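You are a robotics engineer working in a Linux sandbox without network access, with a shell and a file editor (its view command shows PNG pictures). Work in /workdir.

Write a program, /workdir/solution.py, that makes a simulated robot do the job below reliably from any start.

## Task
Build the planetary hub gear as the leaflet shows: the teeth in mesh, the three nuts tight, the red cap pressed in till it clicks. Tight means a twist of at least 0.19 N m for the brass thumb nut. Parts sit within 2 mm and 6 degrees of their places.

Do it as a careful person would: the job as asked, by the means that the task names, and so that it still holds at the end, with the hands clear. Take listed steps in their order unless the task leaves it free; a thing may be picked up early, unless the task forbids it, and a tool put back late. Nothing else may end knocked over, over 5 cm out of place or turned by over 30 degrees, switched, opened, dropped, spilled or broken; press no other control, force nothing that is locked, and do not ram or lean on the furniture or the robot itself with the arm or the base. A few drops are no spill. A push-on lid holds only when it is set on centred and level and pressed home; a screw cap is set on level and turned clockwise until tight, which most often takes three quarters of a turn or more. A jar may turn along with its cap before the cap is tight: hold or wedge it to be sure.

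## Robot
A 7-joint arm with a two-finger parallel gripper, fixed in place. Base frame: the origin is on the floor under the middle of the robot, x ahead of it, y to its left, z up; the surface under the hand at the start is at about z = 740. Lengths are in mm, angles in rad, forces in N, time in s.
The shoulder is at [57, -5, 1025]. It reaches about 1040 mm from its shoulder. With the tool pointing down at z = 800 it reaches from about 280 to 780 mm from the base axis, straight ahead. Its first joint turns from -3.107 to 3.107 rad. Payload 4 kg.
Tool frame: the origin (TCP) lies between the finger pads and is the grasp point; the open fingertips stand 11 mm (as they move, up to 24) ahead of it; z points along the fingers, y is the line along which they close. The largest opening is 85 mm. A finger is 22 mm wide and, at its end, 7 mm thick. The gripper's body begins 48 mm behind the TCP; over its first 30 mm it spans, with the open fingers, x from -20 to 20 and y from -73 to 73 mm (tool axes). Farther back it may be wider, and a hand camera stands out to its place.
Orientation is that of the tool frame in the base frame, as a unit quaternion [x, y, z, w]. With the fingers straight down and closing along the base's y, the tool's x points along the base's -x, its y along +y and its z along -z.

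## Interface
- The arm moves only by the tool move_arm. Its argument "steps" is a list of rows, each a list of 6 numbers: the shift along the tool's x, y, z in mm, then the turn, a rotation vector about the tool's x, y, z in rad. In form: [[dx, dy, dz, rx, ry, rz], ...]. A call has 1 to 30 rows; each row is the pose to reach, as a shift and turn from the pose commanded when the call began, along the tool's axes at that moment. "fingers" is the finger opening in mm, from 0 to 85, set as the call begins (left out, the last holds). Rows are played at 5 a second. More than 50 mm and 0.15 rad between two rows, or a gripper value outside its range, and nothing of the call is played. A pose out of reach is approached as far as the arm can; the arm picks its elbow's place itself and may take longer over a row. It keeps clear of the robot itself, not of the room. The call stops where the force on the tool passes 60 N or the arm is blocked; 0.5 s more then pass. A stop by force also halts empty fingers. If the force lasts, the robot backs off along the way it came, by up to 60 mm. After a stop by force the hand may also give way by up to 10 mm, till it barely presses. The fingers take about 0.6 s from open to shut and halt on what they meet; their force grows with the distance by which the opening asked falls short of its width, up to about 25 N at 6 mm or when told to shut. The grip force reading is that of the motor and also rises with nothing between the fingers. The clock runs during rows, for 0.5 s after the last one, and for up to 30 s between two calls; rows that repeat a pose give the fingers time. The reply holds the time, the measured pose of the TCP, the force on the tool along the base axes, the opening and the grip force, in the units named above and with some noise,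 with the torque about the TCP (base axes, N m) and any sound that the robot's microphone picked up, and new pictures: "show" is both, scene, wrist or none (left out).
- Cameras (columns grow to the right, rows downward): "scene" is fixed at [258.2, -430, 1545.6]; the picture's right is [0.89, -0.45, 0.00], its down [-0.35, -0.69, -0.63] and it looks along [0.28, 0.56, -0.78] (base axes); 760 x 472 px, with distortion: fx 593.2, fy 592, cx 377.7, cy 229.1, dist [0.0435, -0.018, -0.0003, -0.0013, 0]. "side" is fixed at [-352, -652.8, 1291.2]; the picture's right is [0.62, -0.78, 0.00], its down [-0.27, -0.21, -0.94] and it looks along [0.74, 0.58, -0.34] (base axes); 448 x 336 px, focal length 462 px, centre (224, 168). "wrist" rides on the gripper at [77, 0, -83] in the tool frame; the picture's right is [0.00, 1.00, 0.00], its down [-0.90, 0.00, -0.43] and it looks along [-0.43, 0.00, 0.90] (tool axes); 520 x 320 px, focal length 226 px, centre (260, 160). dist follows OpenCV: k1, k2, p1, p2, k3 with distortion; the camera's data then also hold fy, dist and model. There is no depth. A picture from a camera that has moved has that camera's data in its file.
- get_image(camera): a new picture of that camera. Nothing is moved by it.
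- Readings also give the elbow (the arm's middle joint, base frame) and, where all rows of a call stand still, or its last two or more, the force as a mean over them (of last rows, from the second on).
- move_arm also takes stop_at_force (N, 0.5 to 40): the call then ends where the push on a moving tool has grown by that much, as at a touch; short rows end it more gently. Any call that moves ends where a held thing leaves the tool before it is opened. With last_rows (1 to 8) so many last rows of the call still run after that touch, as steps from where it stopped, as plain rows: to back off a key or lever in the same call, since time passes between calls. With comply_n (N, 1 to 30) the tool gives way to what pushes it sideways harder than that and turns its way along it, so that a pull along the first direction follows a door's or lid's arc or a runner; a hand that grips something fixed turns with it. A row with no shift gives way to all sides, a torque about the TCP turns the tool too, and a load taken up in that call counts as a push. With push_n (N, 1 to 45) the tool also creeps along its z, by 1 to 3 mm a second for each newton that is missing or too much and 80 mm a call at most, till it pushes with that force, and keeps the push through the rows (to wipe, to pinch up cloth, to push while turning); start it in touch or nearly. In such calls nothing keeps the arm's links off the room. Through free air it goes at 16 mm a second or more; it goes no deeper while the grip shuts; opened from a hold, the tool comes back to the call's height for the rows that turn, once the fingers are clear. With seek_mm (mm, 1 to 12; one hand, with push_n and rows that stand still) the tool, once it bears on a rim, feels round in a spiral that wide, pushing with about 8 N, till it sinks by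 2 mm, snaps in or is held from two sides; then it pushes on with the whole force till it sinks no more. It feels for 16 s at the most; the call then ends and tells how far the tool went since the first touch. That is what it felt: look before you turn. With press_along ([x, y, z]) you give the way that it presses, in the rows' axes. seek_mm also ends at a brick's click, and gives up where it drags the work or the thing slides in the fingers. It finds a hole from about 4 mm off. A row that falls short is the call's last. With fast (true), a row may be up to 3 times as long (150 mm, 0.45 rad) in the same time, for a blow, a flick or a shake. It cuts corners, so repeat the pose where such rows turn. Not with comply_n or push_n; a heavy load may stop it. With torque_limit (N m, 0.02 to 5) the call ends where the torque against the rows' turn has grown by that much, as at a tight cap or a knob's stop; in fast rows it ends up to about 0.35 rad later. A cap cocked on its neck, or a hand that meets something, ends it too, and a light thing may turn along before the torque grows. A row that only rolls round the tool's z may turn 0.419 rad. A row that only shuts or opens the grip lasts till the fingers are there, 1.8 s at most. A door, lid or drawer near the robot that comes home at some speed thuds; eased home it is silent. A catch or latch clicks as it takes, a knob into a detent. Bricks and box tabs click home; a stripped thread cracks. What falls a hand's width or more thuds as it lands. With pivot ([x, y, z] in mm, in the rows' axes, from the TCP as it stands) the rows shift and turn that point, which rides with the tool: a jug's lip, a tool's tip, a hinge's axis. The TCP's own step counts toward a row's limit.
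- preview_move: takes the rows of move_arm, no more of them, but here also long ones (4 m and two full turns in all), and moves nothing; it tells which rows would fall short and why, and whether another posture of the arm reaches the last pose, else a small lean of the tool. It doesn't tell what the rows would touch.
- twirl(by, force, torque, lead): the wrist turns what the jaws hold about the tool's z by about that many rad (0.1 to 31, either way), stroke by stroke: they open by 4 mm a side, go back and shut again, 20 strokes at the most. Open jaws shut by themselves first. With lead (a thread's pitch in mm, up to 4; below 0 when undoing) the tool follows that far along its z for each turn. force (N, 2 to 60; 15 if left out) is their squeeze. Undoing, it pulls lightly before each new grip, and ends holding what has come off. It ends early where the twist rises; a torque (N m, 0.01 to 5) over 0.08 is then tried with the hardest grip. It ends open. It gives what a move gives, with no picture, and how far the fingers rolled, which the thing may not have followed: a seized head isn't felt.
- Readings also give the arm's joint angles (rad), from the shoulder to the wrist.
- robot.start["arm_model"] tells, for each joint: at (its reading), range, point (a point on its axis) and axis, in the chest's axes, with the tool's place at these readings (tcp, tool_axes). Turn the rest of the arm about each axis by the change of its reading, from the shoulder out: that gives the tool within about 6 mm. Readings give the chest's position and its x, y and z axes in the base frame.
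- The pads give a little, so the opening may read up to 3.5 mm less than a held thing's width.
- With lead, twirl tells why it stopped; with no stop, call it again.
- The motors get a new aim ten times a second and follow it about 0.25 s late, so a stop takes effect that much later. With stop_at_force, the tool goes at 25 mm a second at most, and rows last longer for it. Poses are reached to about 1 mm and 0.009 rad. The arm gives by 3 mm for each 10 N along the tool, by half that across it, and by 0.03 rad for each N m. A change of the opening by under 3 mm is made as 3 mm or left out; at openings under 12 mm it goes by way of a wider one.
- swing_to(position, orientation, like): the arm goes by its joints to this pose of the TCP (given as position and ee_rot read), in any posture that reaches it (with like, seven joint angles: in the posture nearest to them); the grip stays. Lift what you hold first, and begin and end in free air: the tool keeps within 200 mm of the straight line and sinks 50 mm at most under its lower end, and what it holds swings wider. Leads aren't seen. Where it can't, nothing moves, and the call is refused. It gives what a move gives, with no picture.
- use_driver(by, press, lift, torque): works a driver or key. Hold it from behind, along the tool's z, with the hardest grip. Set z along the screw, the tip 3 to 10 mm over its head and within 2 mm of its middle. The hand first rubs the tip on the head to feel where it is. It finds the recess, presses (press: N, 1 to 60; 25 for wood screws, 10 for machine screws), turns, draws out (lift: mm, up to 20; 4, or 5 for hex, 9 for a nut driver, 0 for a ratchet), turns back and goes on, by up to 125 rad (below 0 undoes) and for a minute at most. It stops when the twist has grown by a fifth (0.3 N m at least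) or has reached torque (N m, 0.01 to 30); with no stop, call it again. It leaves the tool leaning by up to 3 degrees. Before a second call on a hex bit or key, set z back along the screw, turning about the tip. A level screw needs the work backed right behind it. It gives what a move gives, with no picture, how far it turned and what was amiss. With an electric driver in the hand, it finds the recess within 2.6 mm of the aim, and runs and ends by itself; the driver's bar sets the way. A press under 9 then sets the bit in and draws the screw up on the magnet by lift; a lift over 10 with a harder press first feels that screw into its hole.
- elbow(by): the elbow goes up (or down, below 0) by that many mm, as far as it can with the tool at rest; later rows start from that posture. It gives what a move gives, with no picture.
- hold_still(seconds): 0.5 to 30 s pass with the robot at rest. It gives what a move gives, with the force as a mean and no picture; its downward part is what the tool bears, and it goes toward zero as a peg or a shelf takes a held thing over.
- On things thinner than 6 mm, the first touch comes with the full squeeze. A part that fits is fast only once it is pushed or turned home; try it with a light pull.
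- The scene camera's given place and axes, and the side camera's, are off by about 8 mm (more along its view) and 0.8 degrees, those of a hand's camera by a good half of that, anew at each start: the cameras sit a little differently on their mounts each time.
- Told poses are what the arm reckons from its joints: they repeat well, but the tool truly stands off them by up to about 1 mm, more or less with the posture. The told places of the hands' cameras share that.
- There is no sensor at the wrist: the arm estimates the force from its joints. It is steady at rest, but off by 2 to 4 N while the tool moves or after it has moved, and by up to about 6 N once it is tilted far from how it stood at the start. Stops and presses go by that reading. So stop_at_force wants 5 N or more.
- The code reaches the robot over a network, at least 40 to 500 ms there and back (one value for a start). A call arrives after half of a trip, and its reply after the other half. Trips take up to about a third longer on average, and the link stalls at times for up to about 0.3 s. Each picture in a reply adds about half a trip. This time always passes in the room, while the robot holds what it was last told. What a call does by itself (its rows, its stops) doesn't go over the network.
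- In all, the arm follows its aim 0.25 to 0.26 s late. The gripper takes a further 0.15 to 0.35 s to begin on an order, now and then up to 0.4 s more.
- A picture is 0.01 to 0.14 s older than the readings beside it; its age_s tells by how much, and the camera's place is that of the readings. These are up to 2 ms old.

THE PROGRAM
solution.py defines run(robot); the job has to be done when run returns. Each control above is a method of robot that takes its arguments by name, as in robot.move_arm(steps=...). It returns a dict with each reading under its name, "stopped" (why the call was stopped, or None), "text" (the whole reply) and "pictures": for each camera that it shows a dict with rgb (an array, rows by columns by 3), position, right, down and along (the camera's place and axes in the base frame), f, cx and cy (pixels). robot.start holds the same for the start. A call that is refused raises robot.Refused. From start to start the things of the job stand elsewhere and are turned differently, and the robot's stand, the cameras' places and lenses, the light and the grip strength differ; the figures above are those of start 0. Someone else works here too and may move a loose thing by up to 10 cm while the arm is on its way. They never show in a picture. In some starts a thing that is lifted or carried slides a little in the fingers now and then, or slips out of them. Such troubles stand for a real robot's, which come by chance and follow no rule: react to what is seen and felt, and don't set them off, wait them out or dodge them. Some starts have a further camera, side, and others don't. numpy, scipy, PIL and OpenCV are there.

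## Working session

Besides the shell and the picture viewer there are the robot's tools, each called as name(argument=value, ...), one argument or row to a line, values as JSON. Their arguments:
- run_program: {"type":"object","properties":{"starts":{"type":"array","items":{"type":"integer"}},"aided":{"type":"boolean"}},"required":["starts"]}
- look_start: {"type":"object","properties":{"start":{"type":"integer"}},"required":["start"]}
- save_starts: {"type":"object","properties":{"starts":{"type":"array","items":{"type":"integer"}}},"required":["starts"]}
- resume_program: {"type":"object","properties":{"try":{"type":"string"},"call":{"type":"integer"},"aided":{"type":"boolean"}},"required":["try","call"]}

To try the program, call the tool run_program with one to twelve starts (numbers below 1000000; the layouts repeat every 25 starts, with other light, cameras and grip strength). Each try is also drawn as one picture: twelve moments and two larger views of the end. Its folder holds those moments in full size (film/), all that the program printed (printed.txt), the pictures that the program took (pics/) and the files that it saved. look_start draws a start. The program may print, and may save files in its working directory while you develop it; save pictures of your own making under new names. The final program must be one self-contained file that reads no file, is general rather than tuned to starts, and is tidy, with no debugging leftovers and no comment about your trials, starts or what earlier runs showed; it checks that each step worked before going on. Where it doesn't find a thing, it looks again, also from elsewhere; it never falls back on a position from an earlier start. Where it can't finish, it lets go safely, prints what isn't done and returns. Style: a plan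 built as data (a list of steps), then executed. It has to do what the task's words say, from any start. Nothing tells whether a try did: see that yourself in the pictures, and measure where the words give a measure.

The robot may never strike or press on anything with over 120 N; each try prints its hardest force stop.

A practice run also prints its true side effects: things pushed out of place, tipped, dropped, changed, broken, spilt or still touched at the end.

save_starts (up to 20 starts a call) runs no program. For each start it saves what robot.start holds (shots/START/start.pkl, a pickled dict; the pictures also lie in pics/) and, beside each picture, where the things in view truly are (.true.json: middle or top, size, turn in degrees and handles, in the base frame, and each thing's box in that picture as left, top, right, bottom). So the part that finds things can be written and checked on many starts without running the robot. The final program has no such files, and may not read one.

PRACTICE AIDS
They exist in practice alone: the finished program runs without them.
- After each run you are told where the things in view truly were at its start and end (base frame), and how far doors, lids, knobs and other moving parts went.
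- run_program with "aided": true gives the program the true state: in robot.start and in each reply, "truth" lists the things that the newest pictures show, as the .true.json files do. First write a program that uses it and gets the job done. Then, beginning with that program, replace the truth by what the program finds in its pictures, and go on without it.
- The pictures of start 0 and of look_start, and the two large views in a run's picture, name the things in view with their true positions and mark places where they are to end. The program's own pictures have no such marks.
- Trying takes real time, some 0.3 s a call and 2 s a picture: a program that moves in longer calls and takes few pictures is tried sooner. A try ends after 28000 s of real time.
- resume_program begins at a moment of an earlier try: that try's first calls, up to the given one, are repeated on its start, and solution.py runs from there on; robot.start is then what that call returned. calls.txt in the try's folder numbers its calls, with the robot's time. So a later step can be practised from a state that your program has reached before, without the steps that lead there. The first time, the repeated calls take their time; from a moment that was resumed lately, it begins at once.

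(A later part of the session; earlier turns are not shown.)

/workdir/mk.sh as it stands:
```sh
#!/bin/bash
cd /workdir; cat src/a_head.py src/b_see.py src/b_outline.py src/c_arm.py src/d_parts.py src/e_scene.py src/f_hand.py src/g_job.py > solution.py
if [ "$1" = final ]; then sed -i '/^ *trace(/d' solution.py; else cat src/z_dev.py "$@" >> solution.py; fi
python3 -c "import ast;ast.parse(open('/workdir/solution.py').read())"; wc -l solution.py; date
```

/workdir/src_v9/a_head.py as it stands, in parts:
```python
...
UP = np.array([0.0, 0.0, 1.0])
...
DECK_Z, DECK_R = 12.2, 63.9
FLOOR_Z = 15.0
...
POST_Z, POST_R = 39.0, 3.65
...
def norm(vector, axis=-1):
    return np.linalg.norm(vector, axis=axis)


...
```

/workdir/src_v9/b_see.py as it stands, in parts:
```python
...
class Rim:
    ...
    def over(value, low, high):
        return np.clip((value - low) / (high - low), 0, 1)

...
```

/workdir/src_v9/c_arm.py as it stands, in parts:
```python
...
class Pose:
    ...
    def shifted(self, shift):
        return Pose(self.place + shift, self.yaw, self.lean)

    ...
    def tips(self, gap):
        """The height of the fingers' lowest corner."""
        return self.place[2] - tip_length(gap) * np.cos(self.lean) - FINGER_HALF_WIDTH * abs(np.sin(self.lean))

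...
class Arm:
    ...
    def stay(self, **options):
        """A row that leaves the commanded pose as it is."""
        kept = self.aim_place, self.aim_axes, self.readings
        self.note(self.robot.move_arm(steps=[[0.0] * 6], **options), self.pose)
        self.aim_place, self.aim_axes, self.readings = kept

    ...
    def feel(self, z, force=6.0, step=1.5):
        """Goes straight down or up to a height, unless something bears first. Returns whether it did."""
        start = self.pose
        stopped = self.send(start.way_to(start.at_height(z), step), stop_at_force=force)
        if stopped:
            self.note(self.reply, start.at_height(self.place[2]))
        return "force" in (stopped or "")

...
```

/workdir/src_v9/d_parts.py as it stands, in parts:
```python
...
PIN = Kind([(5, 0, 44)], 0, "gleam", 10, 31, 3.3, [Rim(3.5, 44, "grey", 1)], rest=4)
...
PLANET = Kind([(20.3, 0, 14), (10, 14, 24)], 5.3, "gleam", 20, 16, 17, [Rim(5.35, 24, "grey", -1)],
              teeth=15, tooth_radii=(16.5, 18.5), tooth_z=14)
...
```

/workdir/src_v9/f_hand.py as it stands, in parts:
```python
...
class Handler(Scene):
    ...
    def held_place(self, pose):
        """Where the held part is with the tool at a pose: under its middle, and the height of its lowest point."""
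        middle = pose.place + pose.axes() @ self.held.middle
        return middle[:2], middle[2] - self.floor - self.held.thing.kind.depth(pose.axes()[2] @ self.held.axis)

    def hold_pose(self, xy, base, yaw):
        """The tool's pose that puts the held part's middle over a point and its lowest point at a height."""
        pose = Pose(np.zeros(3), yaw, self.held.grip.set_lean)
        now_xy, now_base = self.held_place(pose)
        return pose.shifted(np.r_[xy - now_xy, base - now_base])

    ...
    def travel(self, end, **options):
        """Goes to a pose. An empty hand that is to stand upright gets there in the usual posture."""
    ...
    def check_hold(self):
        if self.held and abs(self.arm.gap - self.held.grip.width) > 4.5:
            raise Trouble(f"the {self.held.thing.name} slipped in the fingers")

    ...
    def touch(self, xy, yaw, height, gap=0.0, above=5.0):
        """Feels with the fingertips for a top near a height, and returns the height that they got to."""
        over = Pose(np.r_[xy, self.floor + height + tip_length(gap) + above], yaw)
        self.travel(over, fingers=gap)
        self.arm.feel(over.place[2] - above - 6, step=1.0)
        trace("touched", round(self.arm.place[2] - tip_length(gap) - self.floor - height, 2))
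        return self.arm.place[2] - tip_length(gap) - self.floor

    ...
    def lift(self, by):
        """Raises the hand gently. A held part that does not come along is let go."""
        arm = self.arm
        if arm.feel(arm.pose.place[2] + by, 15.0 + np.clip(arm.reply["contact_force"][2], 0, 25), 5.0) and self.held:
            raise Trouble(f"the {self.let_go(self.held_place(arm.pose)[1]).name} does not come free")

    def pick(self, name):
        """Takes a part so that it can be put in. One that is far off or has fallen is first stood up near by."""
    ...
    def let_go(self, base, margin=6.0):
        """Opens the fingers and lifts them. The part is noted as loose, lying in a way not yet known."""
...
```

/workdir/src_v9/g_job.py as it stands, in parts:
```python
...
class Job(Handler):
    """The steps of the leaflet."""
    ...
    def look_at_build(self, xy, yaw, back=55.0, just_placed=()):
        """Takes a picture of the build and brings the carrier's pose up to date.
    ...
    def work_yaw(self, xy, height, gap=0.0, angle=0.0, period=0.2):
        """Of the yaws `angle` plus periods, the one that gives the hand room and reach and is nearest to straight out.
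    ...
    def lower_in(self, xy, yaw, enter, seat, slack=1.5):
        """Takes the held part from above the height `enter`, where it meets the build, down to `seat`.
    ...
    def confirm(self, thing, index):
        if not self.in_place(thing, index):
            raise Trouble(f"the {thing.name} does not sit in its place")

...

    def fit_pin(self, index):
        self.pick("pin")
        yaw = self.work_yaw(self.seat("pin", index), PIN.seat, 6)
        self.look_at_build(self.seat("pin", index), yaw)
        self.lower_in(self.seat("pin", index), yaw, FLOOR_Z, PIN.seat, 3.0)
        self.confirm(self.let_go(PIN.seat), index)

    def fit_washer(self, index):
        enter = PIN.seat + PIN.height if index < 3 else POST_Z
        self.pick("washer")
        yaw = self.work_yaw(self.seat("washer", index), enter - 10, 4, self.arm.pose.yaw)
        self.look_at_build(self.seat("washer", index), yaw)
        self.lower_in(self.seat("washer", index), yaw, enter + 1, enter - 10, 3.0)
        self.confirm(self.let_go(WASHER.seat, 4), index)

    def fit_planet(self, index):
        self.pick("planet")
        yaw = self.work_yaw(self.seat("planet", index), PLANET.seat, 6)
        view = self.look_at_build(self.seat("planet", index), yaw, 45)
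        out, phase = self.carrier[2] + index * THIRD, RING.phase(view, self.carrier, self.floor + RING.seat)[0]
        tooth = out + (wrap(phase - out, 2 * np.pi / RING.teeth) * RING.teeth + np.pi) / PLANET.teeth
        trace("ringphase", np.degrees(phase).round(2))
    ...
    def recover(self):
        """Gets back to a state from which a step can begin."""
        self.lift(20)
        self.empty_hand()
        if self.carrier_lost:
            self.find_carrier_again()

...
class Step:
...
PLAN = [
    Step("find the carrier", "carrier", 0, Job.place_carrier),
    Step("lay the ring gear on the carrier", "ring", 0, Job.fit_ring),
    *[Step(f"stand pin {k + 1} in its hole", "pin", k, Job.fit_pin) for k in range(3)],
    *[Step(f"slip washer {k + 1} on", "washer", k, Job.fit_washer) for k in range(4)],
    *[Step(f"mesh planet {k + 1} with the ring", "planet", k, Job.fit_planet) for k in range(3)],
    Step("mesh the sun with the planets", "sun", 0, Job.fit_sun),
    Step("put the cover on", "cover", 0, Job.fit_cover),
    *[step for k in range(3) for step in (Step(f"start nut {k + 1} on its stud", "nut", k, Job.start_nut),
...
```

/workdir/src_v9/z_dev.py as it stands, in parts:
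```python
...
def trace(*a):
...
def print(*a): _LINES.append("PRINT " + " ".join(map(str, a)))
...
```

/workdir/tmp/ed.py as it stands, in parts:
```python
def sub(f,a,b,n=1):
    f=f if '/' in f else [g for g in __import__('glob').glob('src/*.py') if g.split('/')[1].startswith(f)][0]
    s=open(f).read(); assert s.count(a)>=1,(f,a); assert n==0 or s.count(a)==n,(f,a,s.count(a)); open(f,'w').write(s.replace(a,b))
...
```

View /workdir/runs/033_start186/film.png

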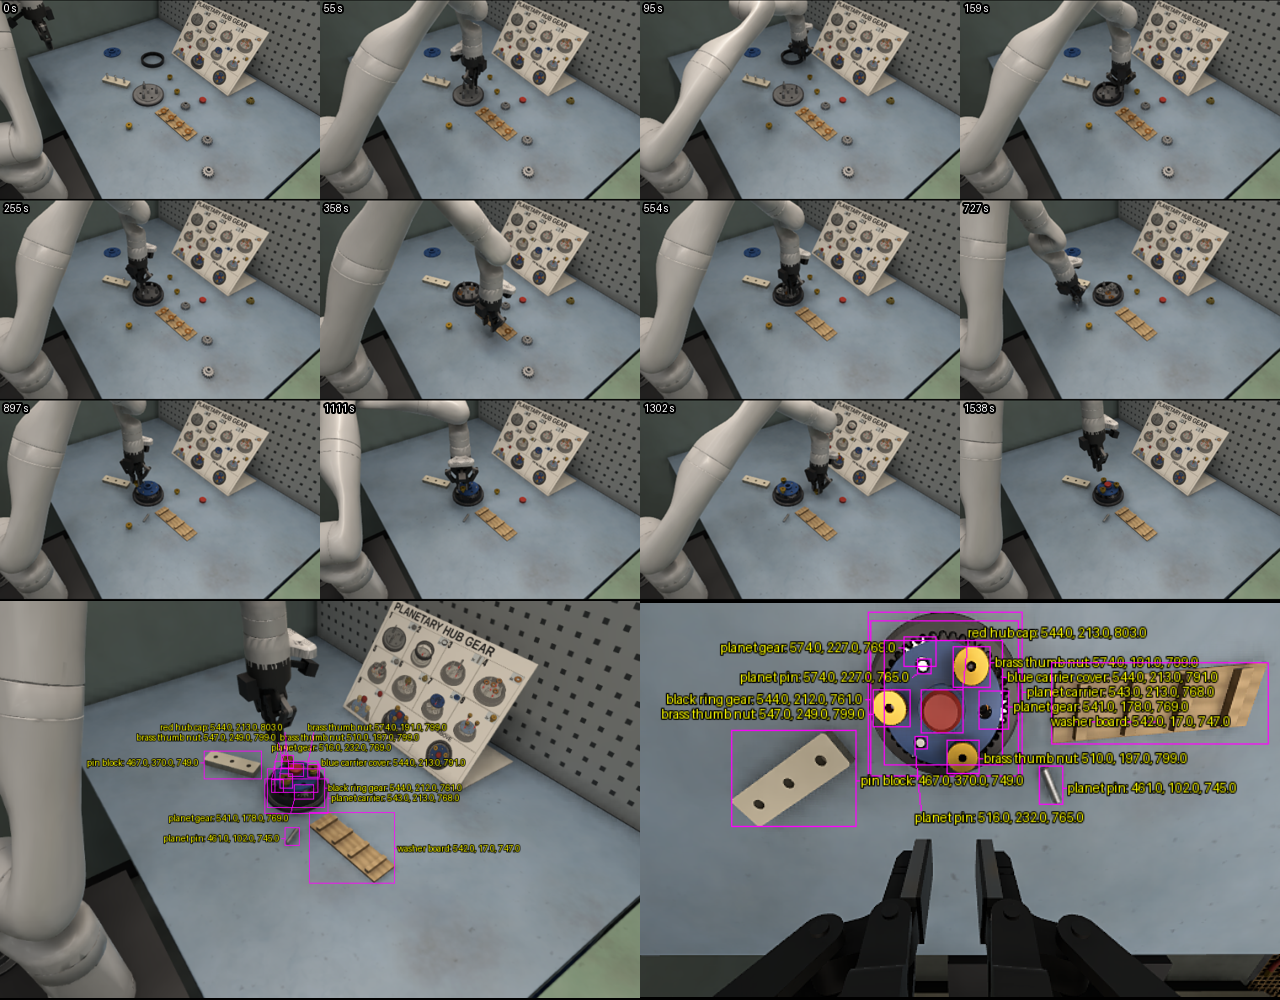

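```bash
cd /workdir && python3 - <<'E'
from PIL import Image, ImageDraw
run='/workdir/runs/033_start186'
N=[293,302,325,327,332,385,401,408,415]
M=Image.new('RGB',(3*520,3*320))
for i,n in enumerate(N):
    im=Image.open(f'{run}/pics/{n}_wrist.png'); ImageDraw.Draw(im).text((3,3),str(n),fill=(255,255,0)); M.paste(im,((i%3)*520,(i//3)*320))
M.save('/workdir/tmp/f186.png')
E
sed -n 268,312p runs/033_start186/calls.txt | tr '\n' ';'; echo; sed -n '/^    def grasp/,$p' src/f_hand.py | sed -n 18,140p; sed -n '/def check_hold/,/def raised_clear/p' src/f_hand.py
```

```text
268 556.9 s move_arm;269 559.6 s move_arm;270 560.8 s move_arm;271 561.9 s move_arm;272 563.1 s move_arm;273 564.2 s move_arm;274 565.4 s move_arm;275 569.0 s move_arm;276 571.0 s move_arm;277 572.8 s move_arm;278 573.9 s move_arm;279 575.0 s move_arm;280 577.3 s move_arm;281 578.4 s move_arm;282 580.3 s move_arm;283 581.4 s move_arm;284 583.1 s move_arm;285 584.2 s move_arm;286 586.0 s move_arm;287 587.0 s move_arm;288 588.7 s move_arm;289 590.0 s move_arm;290 594.8 s move_arm;291 596.8 s move_arm;292 599.1 s swing_to;293 600.3 s move_arm;294 601.4 s move_arm;295 603.8 s move_arm;296 604.9 s move_arm;297 606.9 s move_arm;298 608.0 s move_arm;299 610.4 s move_arm;300 611.5 s move_arm;301 614.2 s move_arm;302 615.3 s move_arm;303 617.9 s move_arm;304 619.1 s move_arm;305 621.1 s move_arm;306 622.2 s move_arm;307 624.9 s move_arm;308 626.0 s move_arm;309 628.7 s move_arm;310 629.8 s move_arm;311 635.4 s move_arm;312 636.5 s move_arm;
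        arm.stay(fingers=0)
        if kind is RING and thing.measured:     # it swivels as a finger settles on its teeth
            swivelled, share = kind.fit(arm.look(), thing.xy, self.floor, 4.0)
            trace("swivel", (arm.axes.T @ np.r_[swivelled[:2] - thing.xy, 0]).round(2), round(share, 2))
            thing.xy = swivelled[:2] if share > 0.6 else thing.xy
        middle, axis = arm.axes.T @ (thing.middle(self.floor) - arm.place), arm.axes.T @ thing.axis
        trace("grip", thing.name, middle.round(2), arm.gap, arm.reply["gripper_force"], arm.reply["contact_force"], round(pose.yaw - bearing(thing.xy), 2), round(pose.lean, 2), round(grip.set_lean, 2))
        if grip.rough and arm.gap > 4:
            grip.width = arm.gap
        if abs(arm.gap - grip.width) > 3.2:
            arm.send([arm.pose.at_height(arm.place[2] + 2)], fingers=opening)
            raise Trouble(f"the fingers missed the {thing.name}")
        if not grip.rough:
            middle[1], axis[1] = np.sign(middle[1]) * RING_WALL_R if kind is RING else 0, 0
        self.held = Held(thing, grip, middle, axis / norm(axis), thing.turn - pose.yaw)
        self.things.remove(thing)
        if thing.measured and thing.base == 0:
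            self.mark(thing.xy, kind.radius + 15, True)
        if thing.laid_out:
            self.doubted += [(thing.name, thing.xy)] * 2
        self.lift(pose.place[2] + 18 - arm.pose.place[2])
        self.check_hold()

    def lift(self, by):
        """Raises the hand gently. A held part that does not come along is let go."""
        arm = self.arm
        if arm.feel(arm.pose.place[2] + by, 15.0 + np.clip(arm.reply["contact_force"][2], 0, 25), 5.0) and self.held:
            raise Trouble(f"the {self.let_go(self.held_place(arm.pose)[1]).name} does not come free")

    def pick(self, name):
        """Takes a part so that it can be put in. One that is far off or has fallen is first stood up near by."""
        if KINDS[name].colour == "gleam" and len(self.built) not in self.build_pictures:
            # Steel that has fallen on steel shows only as a change.
            self.build_pictures[len(self.built)] = [(p, self.picture_from(p)) for p in self.look_round(self.carrier[:2], 80)]
        for _ in range(5):
            thing = self.find(name)
            grip = self.choose_grip(thing)
            try:
                self.grasp(thing, grip)
            except Trouble:
                self.failed_grips.append(grip.pose)
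                if not self.held:
                    self.doubted.append((name, thing.xy))
                if not self.held and not (thing.laid_out and thing.kind.rest):
                    thing.laid_out, thing.measured, thing.axis = False, False, None
                raise
            if name == "washer" or (thing.measured and grip.pose.lean == 0):
                return
            self.put_down()
        raise Trouble(f"the {name} does not come to stand")

    def free_place(self):
        """A bare spot and a yaw for putting the held part down, with room for the hand to take it again."""
        held, obstacles = self.held, self.obstacles()
        kind, spots = held.thing.kind, self.easy_spots()
        ratings = np.minimum(self.room(spots) - kind.radius, 50) - 0.02 * norm(spots - self.arm.place[:2])
        fallen = held.thing.axis[2] < 0.88
        options = []
        for k in np.argsort(-ratings)[:12]:
            for yaw in bearing(spots[k]) + np.array([-1.2, 1.2] if fallen else [0, -0.8, 0.8]):
                poses = [self.hold_pose(spots[k], 0.0, yaw)]
                poses += [Pose(np.r_[spots[k], self.floor + 22], yaw, lean) for lean in LEANS[[0, -1]] if fallen]
                room = clearance(poses, held.grip.width + 10, obstacles)
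                rating = ratings[k] + 2 * min(room, 12) - 2 * abs(yaw - bearing(spots[k]))
                options.append((rating - 99 * sum(not pose.in_reach(kind.reach) for pose in poses), k, yaw))
        _, k, yaw = max(options)
        return spots[k], yaw

    def put_down(self):
        """Sets the held part on the bare bench."""
        spot, yaw = self.free_place()
        pose = self.hold_pose(spot, 0.0, yaw)
        upright = pose.axes()[2] @ self.held.axis > 0.95 and not self.held.grip.rough
        self.travel(pose.shifted((30 if self.held.grip.rough else 14) * UP))
        self.arm.feel(pose.place[2] - 6)
        self.check_hold()
        trace("put down", self.held.thing.name, spot, round(self.arm.place[2] - pose.place[2], 1), round(yaw - bearing(spot), 2), round(pose.lean, 2), upright)
        thing = self.let_go(0.0)
        self.mark(spot, thing.kind.radius + 5, False)
        if upright and abs(self.arm.pose.lean - pose.lean) < 0.1:
            thing.axis = UP

    def let_go(self, base, margin=6.0):
        """Opens the fingers and lifts them. The part is noted as loose, lying in a way not yet known."""
        arm, held = self.arm, self.held
        thing = Thing(held.thing.name, self.held_place(arm.pose)[0], base, axis=None)
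        arm.stay(fingers=held.grip.width + margin)
        self.things.append(thing)
        self.held = None
        arm.go(arm.pose.shifted(24 * UP).drawn_back(), step=10.0)
        return thing

    def empty_hand(self):
        """Puts down what the fingers still hold, or notes where a part that slipped out may lie."""
        arm, held = self.arm, self.held
        if not held:
            return
        arm.stay(fingers=0)
        if arm.gap > 1.2:
            held.grip.width = arm.gap
            self.put_down()
            return
        xy = self.held_place(arm.pose)[0]
        xy += (held.thing.xy - xy) * min(1.0, 20 / (norm(held.thing.xy - xy) + 1e-6))
        under = [top - self.floor for *place, radius, top in self.solids() if norm(xy - place) < radius + 30]
        self.things.append(Thing(held.thing.name, xy, max(under, default=0.0), axis=None))
        self.held = None


    def check_hold(self):
        if self.held and abs(self.arm.gap - self.held.grip.width) > 4.5:
            raise Trouble(f"the {self.held.thing.name} slipped in the fingers")

    def raised_clear(self, pose, gap, without=None):
```

View /workdir/tmp/f186.png

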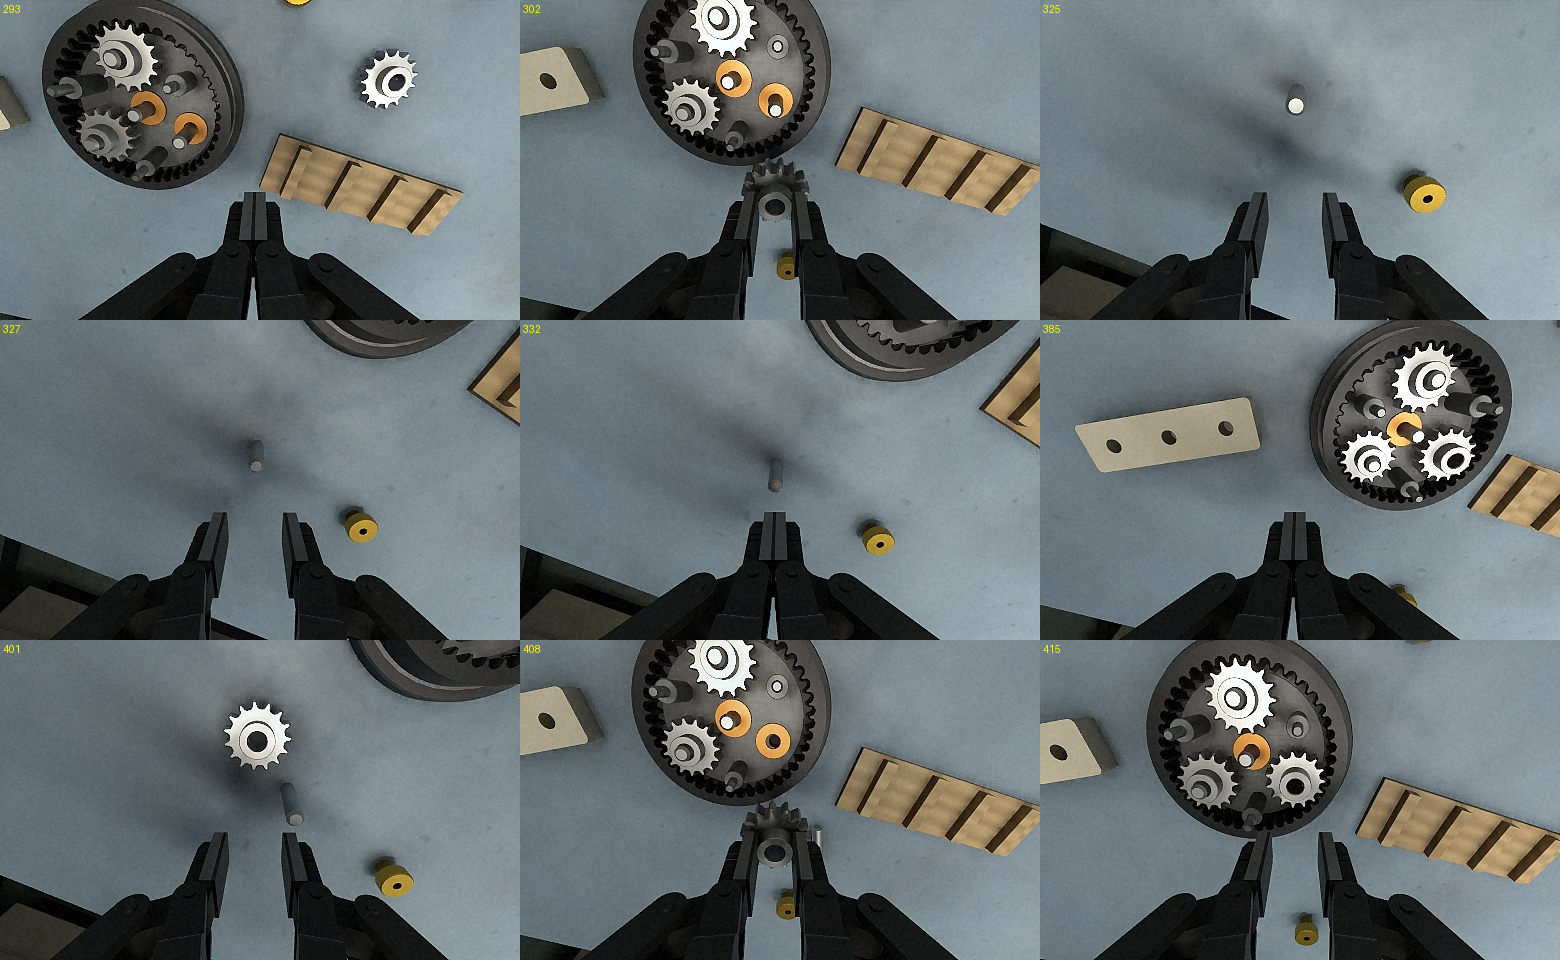

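```bash
cd /workdir && sed -n '/    def stay/,/    def roll/p' src/c_arm.py | head -60; sed -n '/    def touch/,/    def survey/p' src/f_hand.py; sed -n '/    def work_yaw/,/    def lower_in/p' src/g_job.py | head -60; sed -n '/    def travel/,/    def cross/p' src/f_hand.py; grep -n "self.lift(" src/*.py
```

```text
    def stay(self, **options):
        """A row that leaves the commanded pose as it is."""
        kept = self.aim_place, self.aim_axes, self.readings
        self.note(self.robot.move_arm(steps=[[0.0] * 6], **options), self.pose)
        self.aim_place, self.aim_axes, self.readings = kept

    def go(self, *route, step=45.0, eased=True, **options):
        """Straight moves through free air, from pose to pose."""
        way, end = way_along([self.pose, *route], step, eased), route[-1]
        for _ in range(3):
            stopped = self.send(way, **options)
            if stopped:
                raise Trouble(f"a move ended early ({stopped})")
            if norm(self.place - end.place) > 2.0:
                self.stay()
            if norm(self.place - end.place) <= 2.0 and norm(self.axes - end.axes(), None) < 0.04:
                return
            if norm(self.reply["contact_force"]) > 18:
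                raise Trouble("something is in the hand's way")
            trace("reaim", (self.place - end.place).round(1), round(norm(self.axes - end.axes(), None), 3), self.reply["contact_force"])
            self.note(self.reply)
            way = self.pose.way_to(end, 10.0)
        raise Trouble("the hand does not get to its place")

    def feel(self, z, force=6.0, step=1.5):
        """Goes straight down or up to a height, unless something bears first. Returns whether it did."""
        start = self.pose
        stopped = self.send(start.way_to(start.at_height(z), step), stop_at_force=force)
        if stopped:
            self.note(self.reply, start.at_height(self.place[2]))
        return "force" in (stopped or "")

    def roll(self, by, step=0.41, wait=0, **options):
    def touch(self, xy, yaw, height, gap=0.0, above=5.0):
        """Feels with the fingertips for a top near a height, and returns the height that they got to."""
        over = Pose(np.r_[xy, self.floor + height + tip_length(gap) + above], yaw)
        self.travel(over, fingers=gap)
        self.arm.feel(over.place[2] - above - 6, step=1.0)
        trace("touched", round(self.arm.place[2] - tip_length(gap) - self.floor - height, 2))
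        return self.arm.place[2] - tip_length(gap) - self.floor

    # ------------------------------------------------------------ finding parts

    def survey(self, twist=0.0):
    def work_yaw(self, xy, height, gap=0.0, angle=0.0, period=0.2):
        """Of the yaws `angle` plus periods, the one that gives the hand room and reach and is nearest to straight out.

        `height` is that of the held part or, with an empty hand, that of the fingertips.
        """
        heading, obstacles = bearing(xy), self.obstacles(over=height)
        reach = self.held.thing.kind.reach if self.held else WRIST_REACH
        gap += self.held.grip.width if self.held else 0
        steady = 5.0 if self.held and self.held.thing.needs_pinch() else 0.0

        def rating(yaw):
            pose = self.hold_pose(xy, height, yaw) if self.held else Pose(np.r_[xy, self.floor + height + tip_length(gap)], yaw)
            room = clearance([pose, pose.shifted(40 * UP)], gap, obstacles)
            cost = abs(yaw - heading) + steady * abs(yaw - self.arm.pose.yaw) + 99 * (not pose.in_reach(reach))
            return min(room, 6) + 2 * min(room, 1.5) - cost

        turns = wrap(angle - heading, period) + period * np.arange(-12, 13)
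        return max(heading + turns[abs(turns) < 2.5], key=rating)

    def lower_in(self, xy, yaw, enter, seat, slack=1.5):
    def travel(self, end, **options):
        """Goes to a pose. An empty hand that is to stand upright gets there in the usual posture."""
        for arrived in (False, True):
            if not self.held and end.lean == 0 and self.arm.wrist_flipped():
                gap, heading = self.arm.gap, bearing(self.arm.place)
                self.begin_high(Pose(np.r_[SHOULDER[:2] + polar(420, heading), self.floor + 260], heading))
                options.setdefault("fingers", gap)
            elif arrived:
                return
            self.cross(end, **options)

    def cross(self, end, **options):
src/f_hand.py:277:                    self.lift(20)
src/f_hand.py:406:        self.lift(pose.place[2] + 18 - arm.pose.place[2])
src/g_job.py:442:        self.lift(20)
src/g_job.py:455:                self.lift(20)
```

```bash
cd /workdir && sed -n '/    def build_rims/,/    def work_yaw/p' src/g_job.py | head -90; grep -n "def " src/g_job.py | head -14; ls tmp/*.py | tr '\n' ' '; grep -l _HOOKS tmp/*.py src/*.py
```

```text
9:def hole_pattern(view, xy, floor):
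23:def fit_mount(views, poses, mount, floor):
27:    def costs(x):
49:    def __init__(self, robot):
55:    def calibrate(self, xy):
75:    def carrier_rims(self, built):
83:    def look_at_build(self, xy, yaw, back=55.0, just_placed=()):
107:    def find_carrier_again(self):
123:    def move_carrier(self, pose):
128:    def draw_carrier_in(self):
154:    def work_yaw(self, xy, height, gap=0.0, angle=0.0, period=0.2):
164:        def rating(yaw):
173:    def lower_in(self, xy, yaw, enter, seat, slack=1.5):
197:    def seen_in_place(self, name, index):
tmp/L.py tmp/a1.py tmp/a2.py tmp/a3.py tmp/a4.py tmp/a5.py tmp/a6.py tmp/c3.py tmp/c4.py tmp/cal1.py tmp/cal2.py tmp/cal3.py tmp/cal4.py tmp/cap.py tmp/close191.py tmp/col.py tmp/cov.py tmp/crim.py tmp/cv.py tmp/dev_cap.py tmp/dev_drop.py tmp/dev_gauge.py tmp/dev_inject.py tmp/dev_nut.py tmp/dev_nut2.py tmp/dev_nut3.py tmp/dev_pinch.py tmp/dev_pinch2.py tmp/dev_pinch3.py tmp/dev_resume.py tmp/dev_ring.py tmp/dev_ringonly.py tmp/dev_seed.py tmp/dev_short.py tmp/dev_touch.py tmp/dull.py tmp/dull2.py tmp/e1.py tmp/e2.py tmp/e3.py tmp/e4.py tmp/e7.py tmp/e8.py tmp/e9.py tmp/ed.py tmp/g1.py tmp/geo.py tmp/kept.py tmp/kv.py tmp/ld.py tmp/leafall.py tmp/leaflater.py tmp/lf.py tmp/loc.py tmp/m1.py tmp/m2.py tmp/map191.py tmp/meas.py tmp/mkfall.py tmp/mock.py tmp/n1.py tmp/n2.py tmp/p2.py tmp/p3.py tmp/p4.py tmp/p5.py tmp/p6.py tmp/pins303.py tmp/pinsall.py tmp/probe.py tmp/q1.py tmp/q2.py tmp/q3.py tmp/rep191.py tmp/replay.py tmp/rg.py tmp/side.py tmp/slips.py tmp/slips2.py tmp/slips3.py tmp/stockall.py tmp/sv.py tmp/sv2.py tmp/sv3.py tmp/t1.py tmp/t_out.py tmp/tw.py tmp/unused.py tmp/x1.py tmp/x2.py tmp/x3.py tmp/x4.py tmp/x5.py tmp/x6.py tmp/x7.py tmp/ys.py tmp/dev_inject.py
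tmp/dev_short.py
src/z_dev.py
```

```bash
cd /workdir && sed -n 75,152p src/g_job.py; cat tmp/dev_inject.py | head -50
```

```text
    def carrier_rims(self, built):
        """The edges that show the carrier's pose with some parts on it. A nut counts once it is tight."""
        pins = thrice(raised(PIN.rims[0], PIN.seat), HOLE_CIRCLE, 0.0)
        rims = [pins[k] if ("pin", k) in built else HOLES[k] for k in range(3)]
        rims += [STUDS[k] for k in range(3) if ("nut", k) not in built]
        rims += [thrice(raised(rim, NUT.seat), STUD_CIRCLE, THIRD / 2)[k] for k in self.tight for rim in NUT_TOP]
        return rims + [POST] * (("cap", 0) not in built) + [DECK] * (("ring", 0) not in built)

    def look_at_build(self, xy, yaw, back=55.0, just_placed=()):
        """Takes a picture of the build and brings the carrier's pose up to date.

        A part that has just left the fingers may hide the carrier; otherwise the carrier has to show.
        """
        arm, lean = self.arm, self.held.grip.set_lean if self.held else 0.0
        pose = Pose(np.r_[xy - polar(back * max(0.4, 1 - lean), yaw), self.cruise_height()], yaw, lean)
        self.travel(pose.drawn_back(reach=self.held.thing.kind.reach if self.held else WRIST_REACH))
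        view = arm.look()
        if self.held:
            self.check_hold()
            kind, (middle, base) = self.held.thing.kind, self.held_place(arm.pose)
            view.hide_cylinder(middle, kind.radius + 3, self.floor + base, self.floor + base + kind.height)
        for reach in (3.0, 9.0):
            pose, share = fit_rims(view, self.carrier_rims([*self.built, *just_placed]), self.carrier, self.floor, reach, 0.01)
            trace("carrier", (pose - self.carrier).round(3), round(share, 2))
            if share > (0.38 if norm((pose - self.carrier)[:2]) < 1.0 else 0.5):
                self.carrier = pose
                return view
        if just_placed:
            return view
        self.carrier_lost = True
        raise Trouble("the carrier is not where it was")

    def find_carrier_again(self):
        """Looks for the build within a hand's width of where it was."""
        rims = [DECK] if ("ring", 0) not in self.built else [raised(rim, RING.seat) for rim in RING.rims]
        pose, yaw = self.carrier, bearing(self.carrier)
        for tips, back, reach in ((190, -10, 110.0), (110, 30, 16.0)):
            self.travel(self.eye_pose(pose[:2], yaw, 0.2 * (tips > 150), tips, back), fingers=0)
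            view = self.arm.look()
            pose = fit_rims(view, rims, coarse_fit(view, rims, pose, self.floor, reach), self.floor, 8.0)[0]
        pose, share = fit_turned(view, self.carrier_rims(self.built), pose, self.floor, 6)
        trace("refound", pose.round(2), round(share, 2))
        if share < 0.4:
            raise Trouble("the carrier was not found again")
        self.move_carrier(pose)
        self.carrier_lost = False
        self.draw_carrier_in()

    def move_carrier(self, pose):
        self.mark(self.carrier[:2], CARRIER.radius + 10, True)
        self.mark(pose[:2], CARRIER.radius + 5, False)
        self.carrier, self.build_pictures = pose, {}

    def draw_carrier_in(self):
        """Slides the carrier by its post a little towards the robot if the hand cannot stand upright over all of it."""
        arm, xy = self.arm, self.carrier[:2]
        excess = max(norm(stud.centre(self.carrier) - SHOULDER[:2]) for stud in STUDS) - UPRIGHT_REACH
        if excess <= 2 or ("planet", 0) in self.built:
            return
        length, others = min(excess + 3, 45), np.vstack([self.leaflet, self.solids()[len(self.build_solids()):]])
        shifts = [-polar(min(length / np.cos(turn), 47), bearing(xy) + turn) for turn in (0, 0.3, -0.3, 0.6, -0.6)]
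        shift = max(shifts, key=lambda s: (norm(others[:, :2] - xy - s) - others[:, 2] - CARRIER.radius).min(initial=15))
        yaw = self.work_yaw(xy, CARRIER.grip_z, 20, np.arctan2(shift[1], shift[0]) + np.pi / 2, np.pi)
        grip = Pose(np.r_[xy, self.floor + CARRIER.grip_z + tip_length(CARRIER.width)], yaw)
        self.travel(grip.shifted(25 * UP).drawn_back(), fingers=20)
        arm.go(grip.shifted(20 * UP))
        arm.feel(grip.place[2], 8.0, 4.0)
        arm.stay(fingers=0)
        arm.send(arm.pose.way_to(grip.shifted(np.r_[shift, 0]), 2.0))
        trace("dragged", shift.round(1), (arm.place - grip.place).round(1), arm.reply["contact_force"], arm.gap)
        self.move_carrier(np.r_[arm.place[:2], self.carrier[2]])
        arm.stay(fingers=22)
        self.travel(self.eye_pose(self.carrier[:2], bearing(xy), 0, 66, 40))
        view, rims = arm.look(), self.carrier_rims(self.built)
        self.carrier = fit_turned(view, rims, fit_rims(view, rims[6:], self.carrier, self.floor, 4.0)[0], self.floor)[0]
        trace("carrier at", self.carrier.round(2))

    # ------------------------------------------------------------ putting in

_RNG, _DROPS = [], []
def _inject(spy, k, kw):
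    """Lets a carried part go, as a slip would."""
    job = _JOB[0]
    if not _RNG: _RNG.append(np.random.default_rng(int(abs(spy._r.start["position"][0] * 10 + spy._r.start["position"][1] * 1000)) + _SEED))
    rng, held = _RNG[0], job.held
    if k != "move_arm" or not held or set(kw) - {"steps"} or len(kw["steps"]) < 3 or len(_DROPS) >= _MAXDROPS: return None
    rows = kw["steps"]
    if rng.random() > _RATE.get(held.thing.name, 0) * len(rows) / 30 or _DROPS.count(held.thing.name) >= 2: return None
    cut = int(rng.integers(1, len(rows)))
    spy.call(k, steps=rows[:cut])
    r0 = Rotation.from_rotvec(rows[cut - 1][3:])
    rest = [[*r0.inv().apply(np.array(r[:3]) - rows[cut - 1][:3]), *(r0.inv() * Rotation.from_rotvec(r[3:])).as_rotvec()] for r in rows[cut:cut + 3]]
    toss = rng.random() < _TOSS and not held.thing.kind.heavy
    if toss:
        way = rng.choice([-1, 1]) if abs(job.arm.pose.lean) < 0.1 else np.sign(job.arm.pose.lean)
        spy.call(k, steps=[[0, 0, -4 * j, 0, way * 0.13 * j, 0] for j in range(1, 6)])
        rest = [[0.0] * 6] * 3
    spy.call(k, steps=np.round(rest, 4).tolist(), fingers=held.grip.width + 14)
    if toss:
        spy.call(k, steps=[[0, 0, 0, 0, -way * 0.13 * j, 0] for j in range(1, 6)])
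    rep = dict(spy.call(k, steps=[[0.0] * 6], fingers=0))
    _DROPS.append(held.thing.name); trace("INJECTED", held.thing.name, toss, rep["position"], rep["finger_gap"])
    rep["stopped"] = "stopped in row 1: the held thing left the tool"
    return rep
_HOOKS.append(_inject)
_SEED, _MAXDROPS, _TOSS = 0, 6, 0.4
_RATE = dict(ring=0.3, pin=0.3, washer=0.2, planet=0.25, sun=0.6, cover=0.4, nut=0.9, cap=0.8)
```

```bash
cd /workdir && PYTHONPATH=$PYTHONPATH:tmp python3 - <<'E'
from ed import sub
sub('f_','''    def empty_hand(self):
        """Puts down what the fingers still hold, or notes where a part that slipped out may lie."""
        arm, held = self.arm, self.held
        if not held:
            return
''','''    def shut_on_build(self):
        """Whether the fingers have lost their part and shut on the pin or post that it was going over."""
        arm = self.arm
        if not self.held or norm(arm.place[:2] - self.carrier[:2]) > DECK_R:
            return False
        arm.stay(fingers=0)
        low = arm.pose.tips(arm.gap) < self.floor + PIN.seat + PIN.height + 2
        return low and POST_R < arm.gap < min(PIN.width + 2, self.held.grip.width - 4.5)

    def empty_hand(self):
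        """Lifts the fingers and puts down what they still hold, or notes where a part that slipped out may lie."""
        if self.shut_on_build():
            trace("SHUT ON BUILD", self.arm.gap)
            self.let_go(self.held_place(self.arm.pose)[1], 0.0)
        self.lift(20)
        arm, held = self.arm, self.held
        if not held:
            return
''')
sub('g_','''        self.lift(20)
        self.empty_hand()
        if self.carrier_lost''','''        self.empty_hand()
        if self.carrier_lost''')
sub('g_','''                self.lift(20)
                self.empty_hand()
''','''                self.empty_hand()
''')
sub('g_','''    def fit_pin(self, index):
        self.pick("pin")
        yaw = self.work_yaw(self.seat("pin", index), PIN.seat, 6)
        self.look_at_build(self.seat("pin", index), yaw)
        self.lower_in(self.seat("pin", index), yaw, FLOOR_Z, PIN.seat, 3.0)
        self.confirm(self.let_go(PIN.seat), index)
''','''    def fit_pin(self, index):
        """Stands a pin in its hole. If its planet is on already, the fingers stop above that and push it the last bit."""
        through = ("planet", index) in self.built
        enter, seat = (PLANET.seat + PLANET.height, PIN.seat + 9) if through else (FLOOR_Z, PIN.seat)
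        self.pick("pin")
        yaw = self.work_yaw(self.seat("pin", index), seat, 6)
        self.look_at_build(self.seat("pin", index), yaw)
        self.lower_in(self.seat("pin", index), yaw, enter, seat, 1.5 if through else 3.0)
        pin = self.let_go(seat)
        if through:
            self.touch(self.seat("pin", index), yaw, PIN.seat + PIN.height, above=14.0)
        self.confirm(pin, index)

    def keep_pin(self, index):
        """Feels whether a pin is still in, and puts it back if it has come out."""
        xy, top = self.seat("pin", index), PIN.seat + PIN.height
        if ("pin", index) in self.built and self.touch(xy, self.work_yaw(xy, top), top) < top - 3:
            self.built.remove(("pin", index))
        if ("pin", index) not in self.built:
            self.fit_pin(index)
''')
sub('g_','''    Step("put the cover on"''','''    *[Step(f"make sure that pin {k + 1} is still in", "pin", k, Job.keep_pin) for k in range(3)],
    Step("put the cover on"''')
E
cat > tmp/dev_slipin.py <<'E'

_DONE = []
_lower = Job.lower_in
def _slip_in(self, xy, yaw, enter, seat, slack=1.5):
    """Lets a part go low in the build, as a slip would, with the fingers shutting again."""
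    name = self.held.thing.name
    count = sum(b[0] == name for b in self.built)
    mode = _MODES.get((name, count)) if not _MODE_BY_START else _MODE_BY_START[0].get((name, count))
    if mode is None or (name, count) in _DONE: return _lower(self, xy, yaw, enter, seat, slack)
    _DONE.append((name, count)); arm = self.arm
    home = self.hold_pose(xy, seat, yaw)
    self.travel(home.shifted((enter + 11 - seat) * UP))
    arm.feel(home.place[2] + mode[0], 7.0)
    arm.stay(fingers=self.held.grip.width + 4); arm.stay()
    arm.stay(fingers=0)
    trace("INJECTED", name, count, arm.gap)
    _NAIVE[:] = [mode[1]]
    self.check_hold()
    return _lower(self, xy, yaw, enter, seat, slack)
Job.lower_in = _slip_in
_NAIVE, _MODE_BY_START = [False], []
_sob = Hand.shut_on_build
def _sob2(self):
    naive, _NAIVE[0] = _NAIVE[0], False
    return False if naive else _sob(self)
Hand.shut_on_build = _sob2
_MODES = {("washer", 0): (0, False), ("washer", 3): (0, False), ("planet", 0): (10, False), ("planet", 1): (11, False),
          ("planet", 2): (10, True), ("sun", 0): (6, False)}
PLAN[:] = PLAN[:[s.part for s in PLAN].index("cover") + 1]
E
grep -n "^class " src/f_hand.py src/g_job.py; ./mk.sh tmp/dev_slipin.py
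```

```text
src/f_hand.py:11:class Grip:
src/f_hand.py:22:class Held:
src/f_hand.py:31:class Handler(Scene):
src/g_job.py:46:class Job(Handler):
src/g_job.py:478:class Step:
2064 solution.py
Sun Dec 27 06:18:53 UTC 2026
```

run_program(
  starts=[186,300,302,308],
  aided=true,
)

```text
start 186: the program crashed; ended at 0 s after 0 calls; force stops 0; side effects: none; picture: runs/034_start186/film.png
truly, at the start (base frame, mm): planet carrier middle [544.0, 213.0, 768.0], turned 175.0 degrees; black ring gear middle [711.0, 424.0, 749.0], turned -30.0 degrees; planet pin middle [444.0, 408.0, 766.0], turned -57.0 degrees; planet gear middle [631.0, 60.0, 752.0], turned -100.0 degrees; planet pin middle [468.0, 371.0, 766.0], turned -57.0 degrees; planet gear middle [497.0, -212.0, 752.0], turned 170.0 degrees; planet pin middle [492.0, 334.0, 766.0], turned -57.0 degrees; planet gear middle [582.0, -120.0, 752.0], turned 85.0 degrees; bronze thrust washer middle [536.0, 86.0, 756.0], turned -85.0 degrees; bronze thrust washer middle [540.0, 40.0, 756.0], turned -85.0 degrees; bronze thrust washer middle [544.0, -6.0, 756.0], turned -85.0 degrees; bronze thrust washer middle [549.0, -52.0, 756.0], turned -85.0 degrees; sun gear middle [877.0, -78.0, 752.0], turned 69.0 degrees; blue carrier cover middle [574.0, 622.0, 749.0], turned -107.0 degrees; brass thumb nut middle [382.0, 99.0, 751.0], turned -34.0 degrees; brass thumb nut middle [654.0, 147.0, 751.0], turned 17.0 degrees
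truly, at the end (base frame, mm): planet carrier middle [544.0, 213.0, 768.0], turned 175.0 degrees; black ring gear middle [711.0, 424.0, 749.0], turned -30.0 degrees; planet pin middle [444.0, 408.0, 766.0], turned -57.0 degrees; planet gear middle [631.0, 60.0, 752.0], turned -100.0 degrees; planet pin middle [468.0, 371.0, 766.0], turned -57.0 degrees; planet gear middle [497.0, -212.0, 752.0], turned 170.0 degrees; planet pin middle [492.0, 334.0, 766.0], turned -57.0 degrees; planet gear middle [582.0, -120.0, 752.0], turned 85.0 degrees; bronze thrust washer middle [536.0, 86.0, 756.0], turned -85.0 degrees; bronze thrust washer middle [540.0, 40.0, 756.0], turned -85.0 degrees; bronze thrust washer middle [544.0, -6.0, 756.0], turned -85.0 degrees; bronze thrust washer middle [549.0, -52.0, 756.0], turned -85.0 degrees; sun gear middle [877.0, -78.0, 752.0], turned 69.0 degrees; blue carrier cover middle [574.0, 622.0, 749.0], turned -107.0 degrees; brass thumb nut middle [382.0, 99.0, 751.0], turned -34.0 degrees; brass thumb nut middle [654.0, 147.0, 751.0], turned 17.0 degrees
Traceback (most recent call last):
  File "solution.py", line 2057, in <module>
    _sob = Hand.shut_on_build
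           ^^^^
NameError: name 'Hand' is not defined

start 300: the program crashed; ended at 0 s after 0 calls; force stops 0; side effects: none; picture: runs/034_start300/film.png
truly, at the start (base frame, mm): planet carrier middle [511.0, 132.0, 768.0], turned -166.0 degrees; black ring gear middle [698.0, 246.0, 749.0], turned 121.0 degrees; planet pin middle [528.0, 345.0, 766.0], turned -94.0 degrees; planet gear middle [641.0, -91.0, 752.0], turned 18.0 degrees; planet pin middle [526.0, 301.0, 766.0], turned -94.0 degrees; planet gear middle [396.0, -101.0, 752.0], turned 76.0 degrees; planet pin middle [523.0, 258.0, 766.0], turned -94.0 degrees; planet gear middle [749.0, 79.0, 752.0], turned -56.0 degrees; bronze thrust washer middle [552.0, -5.0, 756.0], turned -97.0 degrees; bronze thrust washer middle [547.0, -51.0, 756.0], turned -97.0 degrees; bronze thrust washer middle [541.0, -96.0, 756.0], turned -97.0 degrees; bronze thrust washer middle [535.0, -142.0, 756.0], turned -97.0 degrees; sun gear middle [460.0, -47.0, 752.0], turned -65.0 degrees; blue carrier cover middle [538.0, 534.0, 749.0], turned 93.0 degrees; brass thumb nut middle [366.0, 42.0, 751.0], turned -156.0 degrees; brass thumb nut middle [611.0, -243.0, 751.0], turned -176.0 degrees
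truly, at the end (base frame, mm): planet carrier middle [511.0, 132.0, 768.0], turned -166.0 degrees; black ring gear middle [698.0, 246.0, 749.0], turned 121.0 degrees; planet pin middle [528.0, 345.0, 766.0], turned -94.0 degrees; planet gear middle [641.0, -91.0, 752.0], turned 18.0 degrees; planet pin middle [526.0, 301.0, 766.0], turned -94.0 degrees; planet gear middle [396.0, -101.0, 752.0], turned 76.0 degrees; planet pin middle [523.0, 258.0, 766.0], turned -94.0 degrees; planet gear middle [749.0, 79.0, 752.0], turned -56.0 degrees; bronze thrust washer middle [552.0, -5.0, 756.0], turned -97.0 degrees; bronze thrust washer middle [547.0, -51.0, 756.0], turned -97.0 degrees; bronze thrust washer middle [541.0, -96.0, 756.0], turned -97.0 degrees; bronze thrust washer middle [535.0, -142.0, 756.0], turned -97.0 degrees; sun gear middle [460.0, -47.0, 752.0], turned -65.0 degrees; blue carrier cover middle [538.0, 534.0, 749.0], turned 93.0 degrees; brass thumb nut middle [366.0, 42.0, 751.0], turned -156.0 degrees; brass thumb nut middle [611.0, -243.0, 751.0], turned -176.0 degrees
Traceback (most recent call last):
  File "solution.py", line 2057, in <module>
    _sob = Hand.shut_on_build
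           ^^^^
NameError: name 'Hand' is not defined

start 302: the program crashed; ended at 0 s after 0 calls; force stops 0; side effects: none; picture: runs/034_start302/film.png
truly, at the start (base frame, mm): planet carrier middle [454.0, 164.0, 768.0], turned 16.0 degrees; black ring gear middle [740.0, 342.0, 749.0], turned 128.0 degrees; planet pin middle [556.0, 394.0, 766.0], turned -119.0 degrees; planet gear middle [761.0, -45.0, 752.0], turned -129.0 degrees; planet pin middle [534.0, 355.0, 766.0], turned -119.0 degrees; planet gear middle [646.0, 78.0, 752.0], turned -174.0 degrees; planet pin middle [513.0, 317.0, 766.0], turned -119.0 degrees; planet gear middle [678.0, -159.0, 752.0], turned -177.0 degrees; bronze thrust washer middle [609.0, 9.0, 756.0], turned -100.0 degrees; bronze thrust washer middle [601.0, -36.0, 756.0], turned -100.0 degrees; bronze thrust washer middle [592.0, -82.0, 756.0], turned -100.0 degrees; bronze thrust washer middle [584.0, -127.0, 756.0], turned -100.0 degrees; sun gear middle [723.0, 159.0, 752.0], turned -146.0 degrees; blue carrier cover middle [693.0, 539.0, 749.0], turned 86.0 degrees; brass thumb nut middle [521.0, -76.0, 751.0], turned 81.0 degrees; brass thumb nut middle [514.0, -139.0, 751.0], turned -96.0 degrees
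truly, at the end (base frame, mm): planet carrier middle [454.0, 164.0, 768.0], turned 16.0 degrees; black ring gear middle [740.0, 342.0, 749.0], turned 128.0 degrees; planet pin middle [556.0, 394.0, 766.0], turned -119.0 degrees; planet gear middle [761.0, -45.0, 752.0], turned -129.0 degrees; planet pin middle [534.0, 355.0, 766.0], turned -119.0 degrees; planet gear middle [646.0, 78.0, 752.0], turned -174.0 degrees; planet pin middle [513.0, 317.0, 766.0], turned -119.0 degrees; planet gear middle [678.0, -159.0, 752.0], turned -177.0 degrees; bronze thrust washer middle [609.0, 9.0, 756.0], turned -100.0 degrees; bronze thrust washer middle [601.0, -36.0, 756.0], turned -100.0 degrees; bronze thrust washer middle [592.0, -82.0, 756.0], turned -100.0 degrees; bronze thrust washer middle [584.0, -127.0, 756.0], turned -100.0 degrees; sun gear middle [723.0, 159.0, 752.0], turned -146.0 degrees; blue carrier cover middle [693.0, 539.0, 749.0], turned 86.0 degrees; brass thumb nut middle [521.0, -76.0, 751.0], turned 81.0 degrees; brass thumb nut middle [514.0, -139.0, 751.0], turned -96.0 degrees
Traceback (most recent call last):
  File "solution.py", line 2057, in <module>
    _sob = Hand.shut_on_build
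           ^^^^
NameError: name 'Hand' is not defined

start 308: the program crashed; ended at 0 s after 0 calls; force stops 0; side effects: none; picture: runs/034_start308/film.png
truly, at the start (base frame, mm): planet carrier middle [582.0, 243.0, 768.0], turned -92.0 degrees; black ring gear middle [677.0, 430.0, 749.0], turned 1.0 degrees; planet pin middle [406.0, 408.0, 766.0], turned -57.0 degrees; planet gear middle [649.0, -69.0, 752.0], turned 155.0 degrees; planet pin middle [430.0, 371.0, 766.0], turned -57.0 degrees; planet gear middle [652.0, 41.0, 752.0], turned -148.0 degrees; planet pin middle [453.0, 334.0, 766.0], turned -57.0 degrees; planet gear middle [777.0, 25.0, 752.0], turned -171.0 degrees; bronze thrust washer middle [572.0, 121.0, 756.0], turned -103.0 degrees; bronze thrust washer middle [562.0, 76.0, 756.0], turned -103.0 degrees; bronze thrust washer middle [552.0, 31.0, 756.0], turned -103.0 degrees; bronze thrust washer middle [541.0, -14.0, 756.0], turned -103.0 degrees; sun gear middle [650.0, -182.0, 752.0], turned -10.0 degrees; blue carrier cover middle [404.0, 519.0, 749.0], turned -73.0 degrees; brass thumb nut middle [745.0, 205.0, 751.0], turned -161.0 degrees; brass thumb nut middle [441.0, 232.0, 751.0], turned -36.0 degrees
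truly, at the end (base frame, mm): planet carrier middle [582.0, 243.0, 768.0], turned -92.0 degrees; black ring gear middle [677.0, 430.0, 749.0], turned 1.0 degrees; planet pin middle [406.0, 408.0, 766.0], turned -57.0 degrees; planet gear middle [649.0, -69.0, 752.0], turned 155.0 degrees; planet pin middle [430.0, 371.0, 766.0], turned -57.0 degrees; planet gear middle [652.0, 41.0, 752.0], turned -148.0 degrees; planet pin middle [453.0, 334.0, 766.0], turned -57.0 degrees; planet gear middle [777.0, 25.0, 752.0], turned -171.0 degrees; bronze thrust washer middle [572.0, 121.0, 756.0], turned -103.0 degrees; bronze thrust washer middle [562.0, 76.0, 756.0], turned -103.0 degrees; bronze thrust washer middle [552.0, 31.0, 756.0], turned -103.0 degrees; bronze thrust washer middle [541.0, -14.0, 756.0], turned -103.0 degrees; sun gear middle [650.0, -182.0, 752.0], turned -10.0 degrees; blue carrier cover middle [404.0, 519.0, 749.0], turned -73.0 degrees; brass thumb nut middle [745.0, 205.0, 751.0], turned -161.0 degrees; brass thumb nut middle [441.0, 232.0, 751.0], turned -36.0 degrees
Traceback (most recent call last):
  File "solution.py", line 2057, in <module>
    _sob = Hand.shut_on_build
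           ^^^^
NameError: name 'Hand' is not defined
```

```bash
cd /workdir && sed -i 's/Hand\.shut_on_build/Handler.shut_on_build/g' tmp/dev_slipin.py && ./mk.sh tmp/dev_slipin.py && python3 -c "import solution as S; print([s.text for s in S.PLAN][-6:])"
```

```text
2064 solution.py
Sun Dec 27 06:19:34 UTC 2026
['mesh planet 3 with the ring', 'mesh the sun with the planets', 'make sure that pin 1 is still in', 'make sure that pin 2 is still in', 'make sure that pin 3 is still in', 'put the cover on']
```

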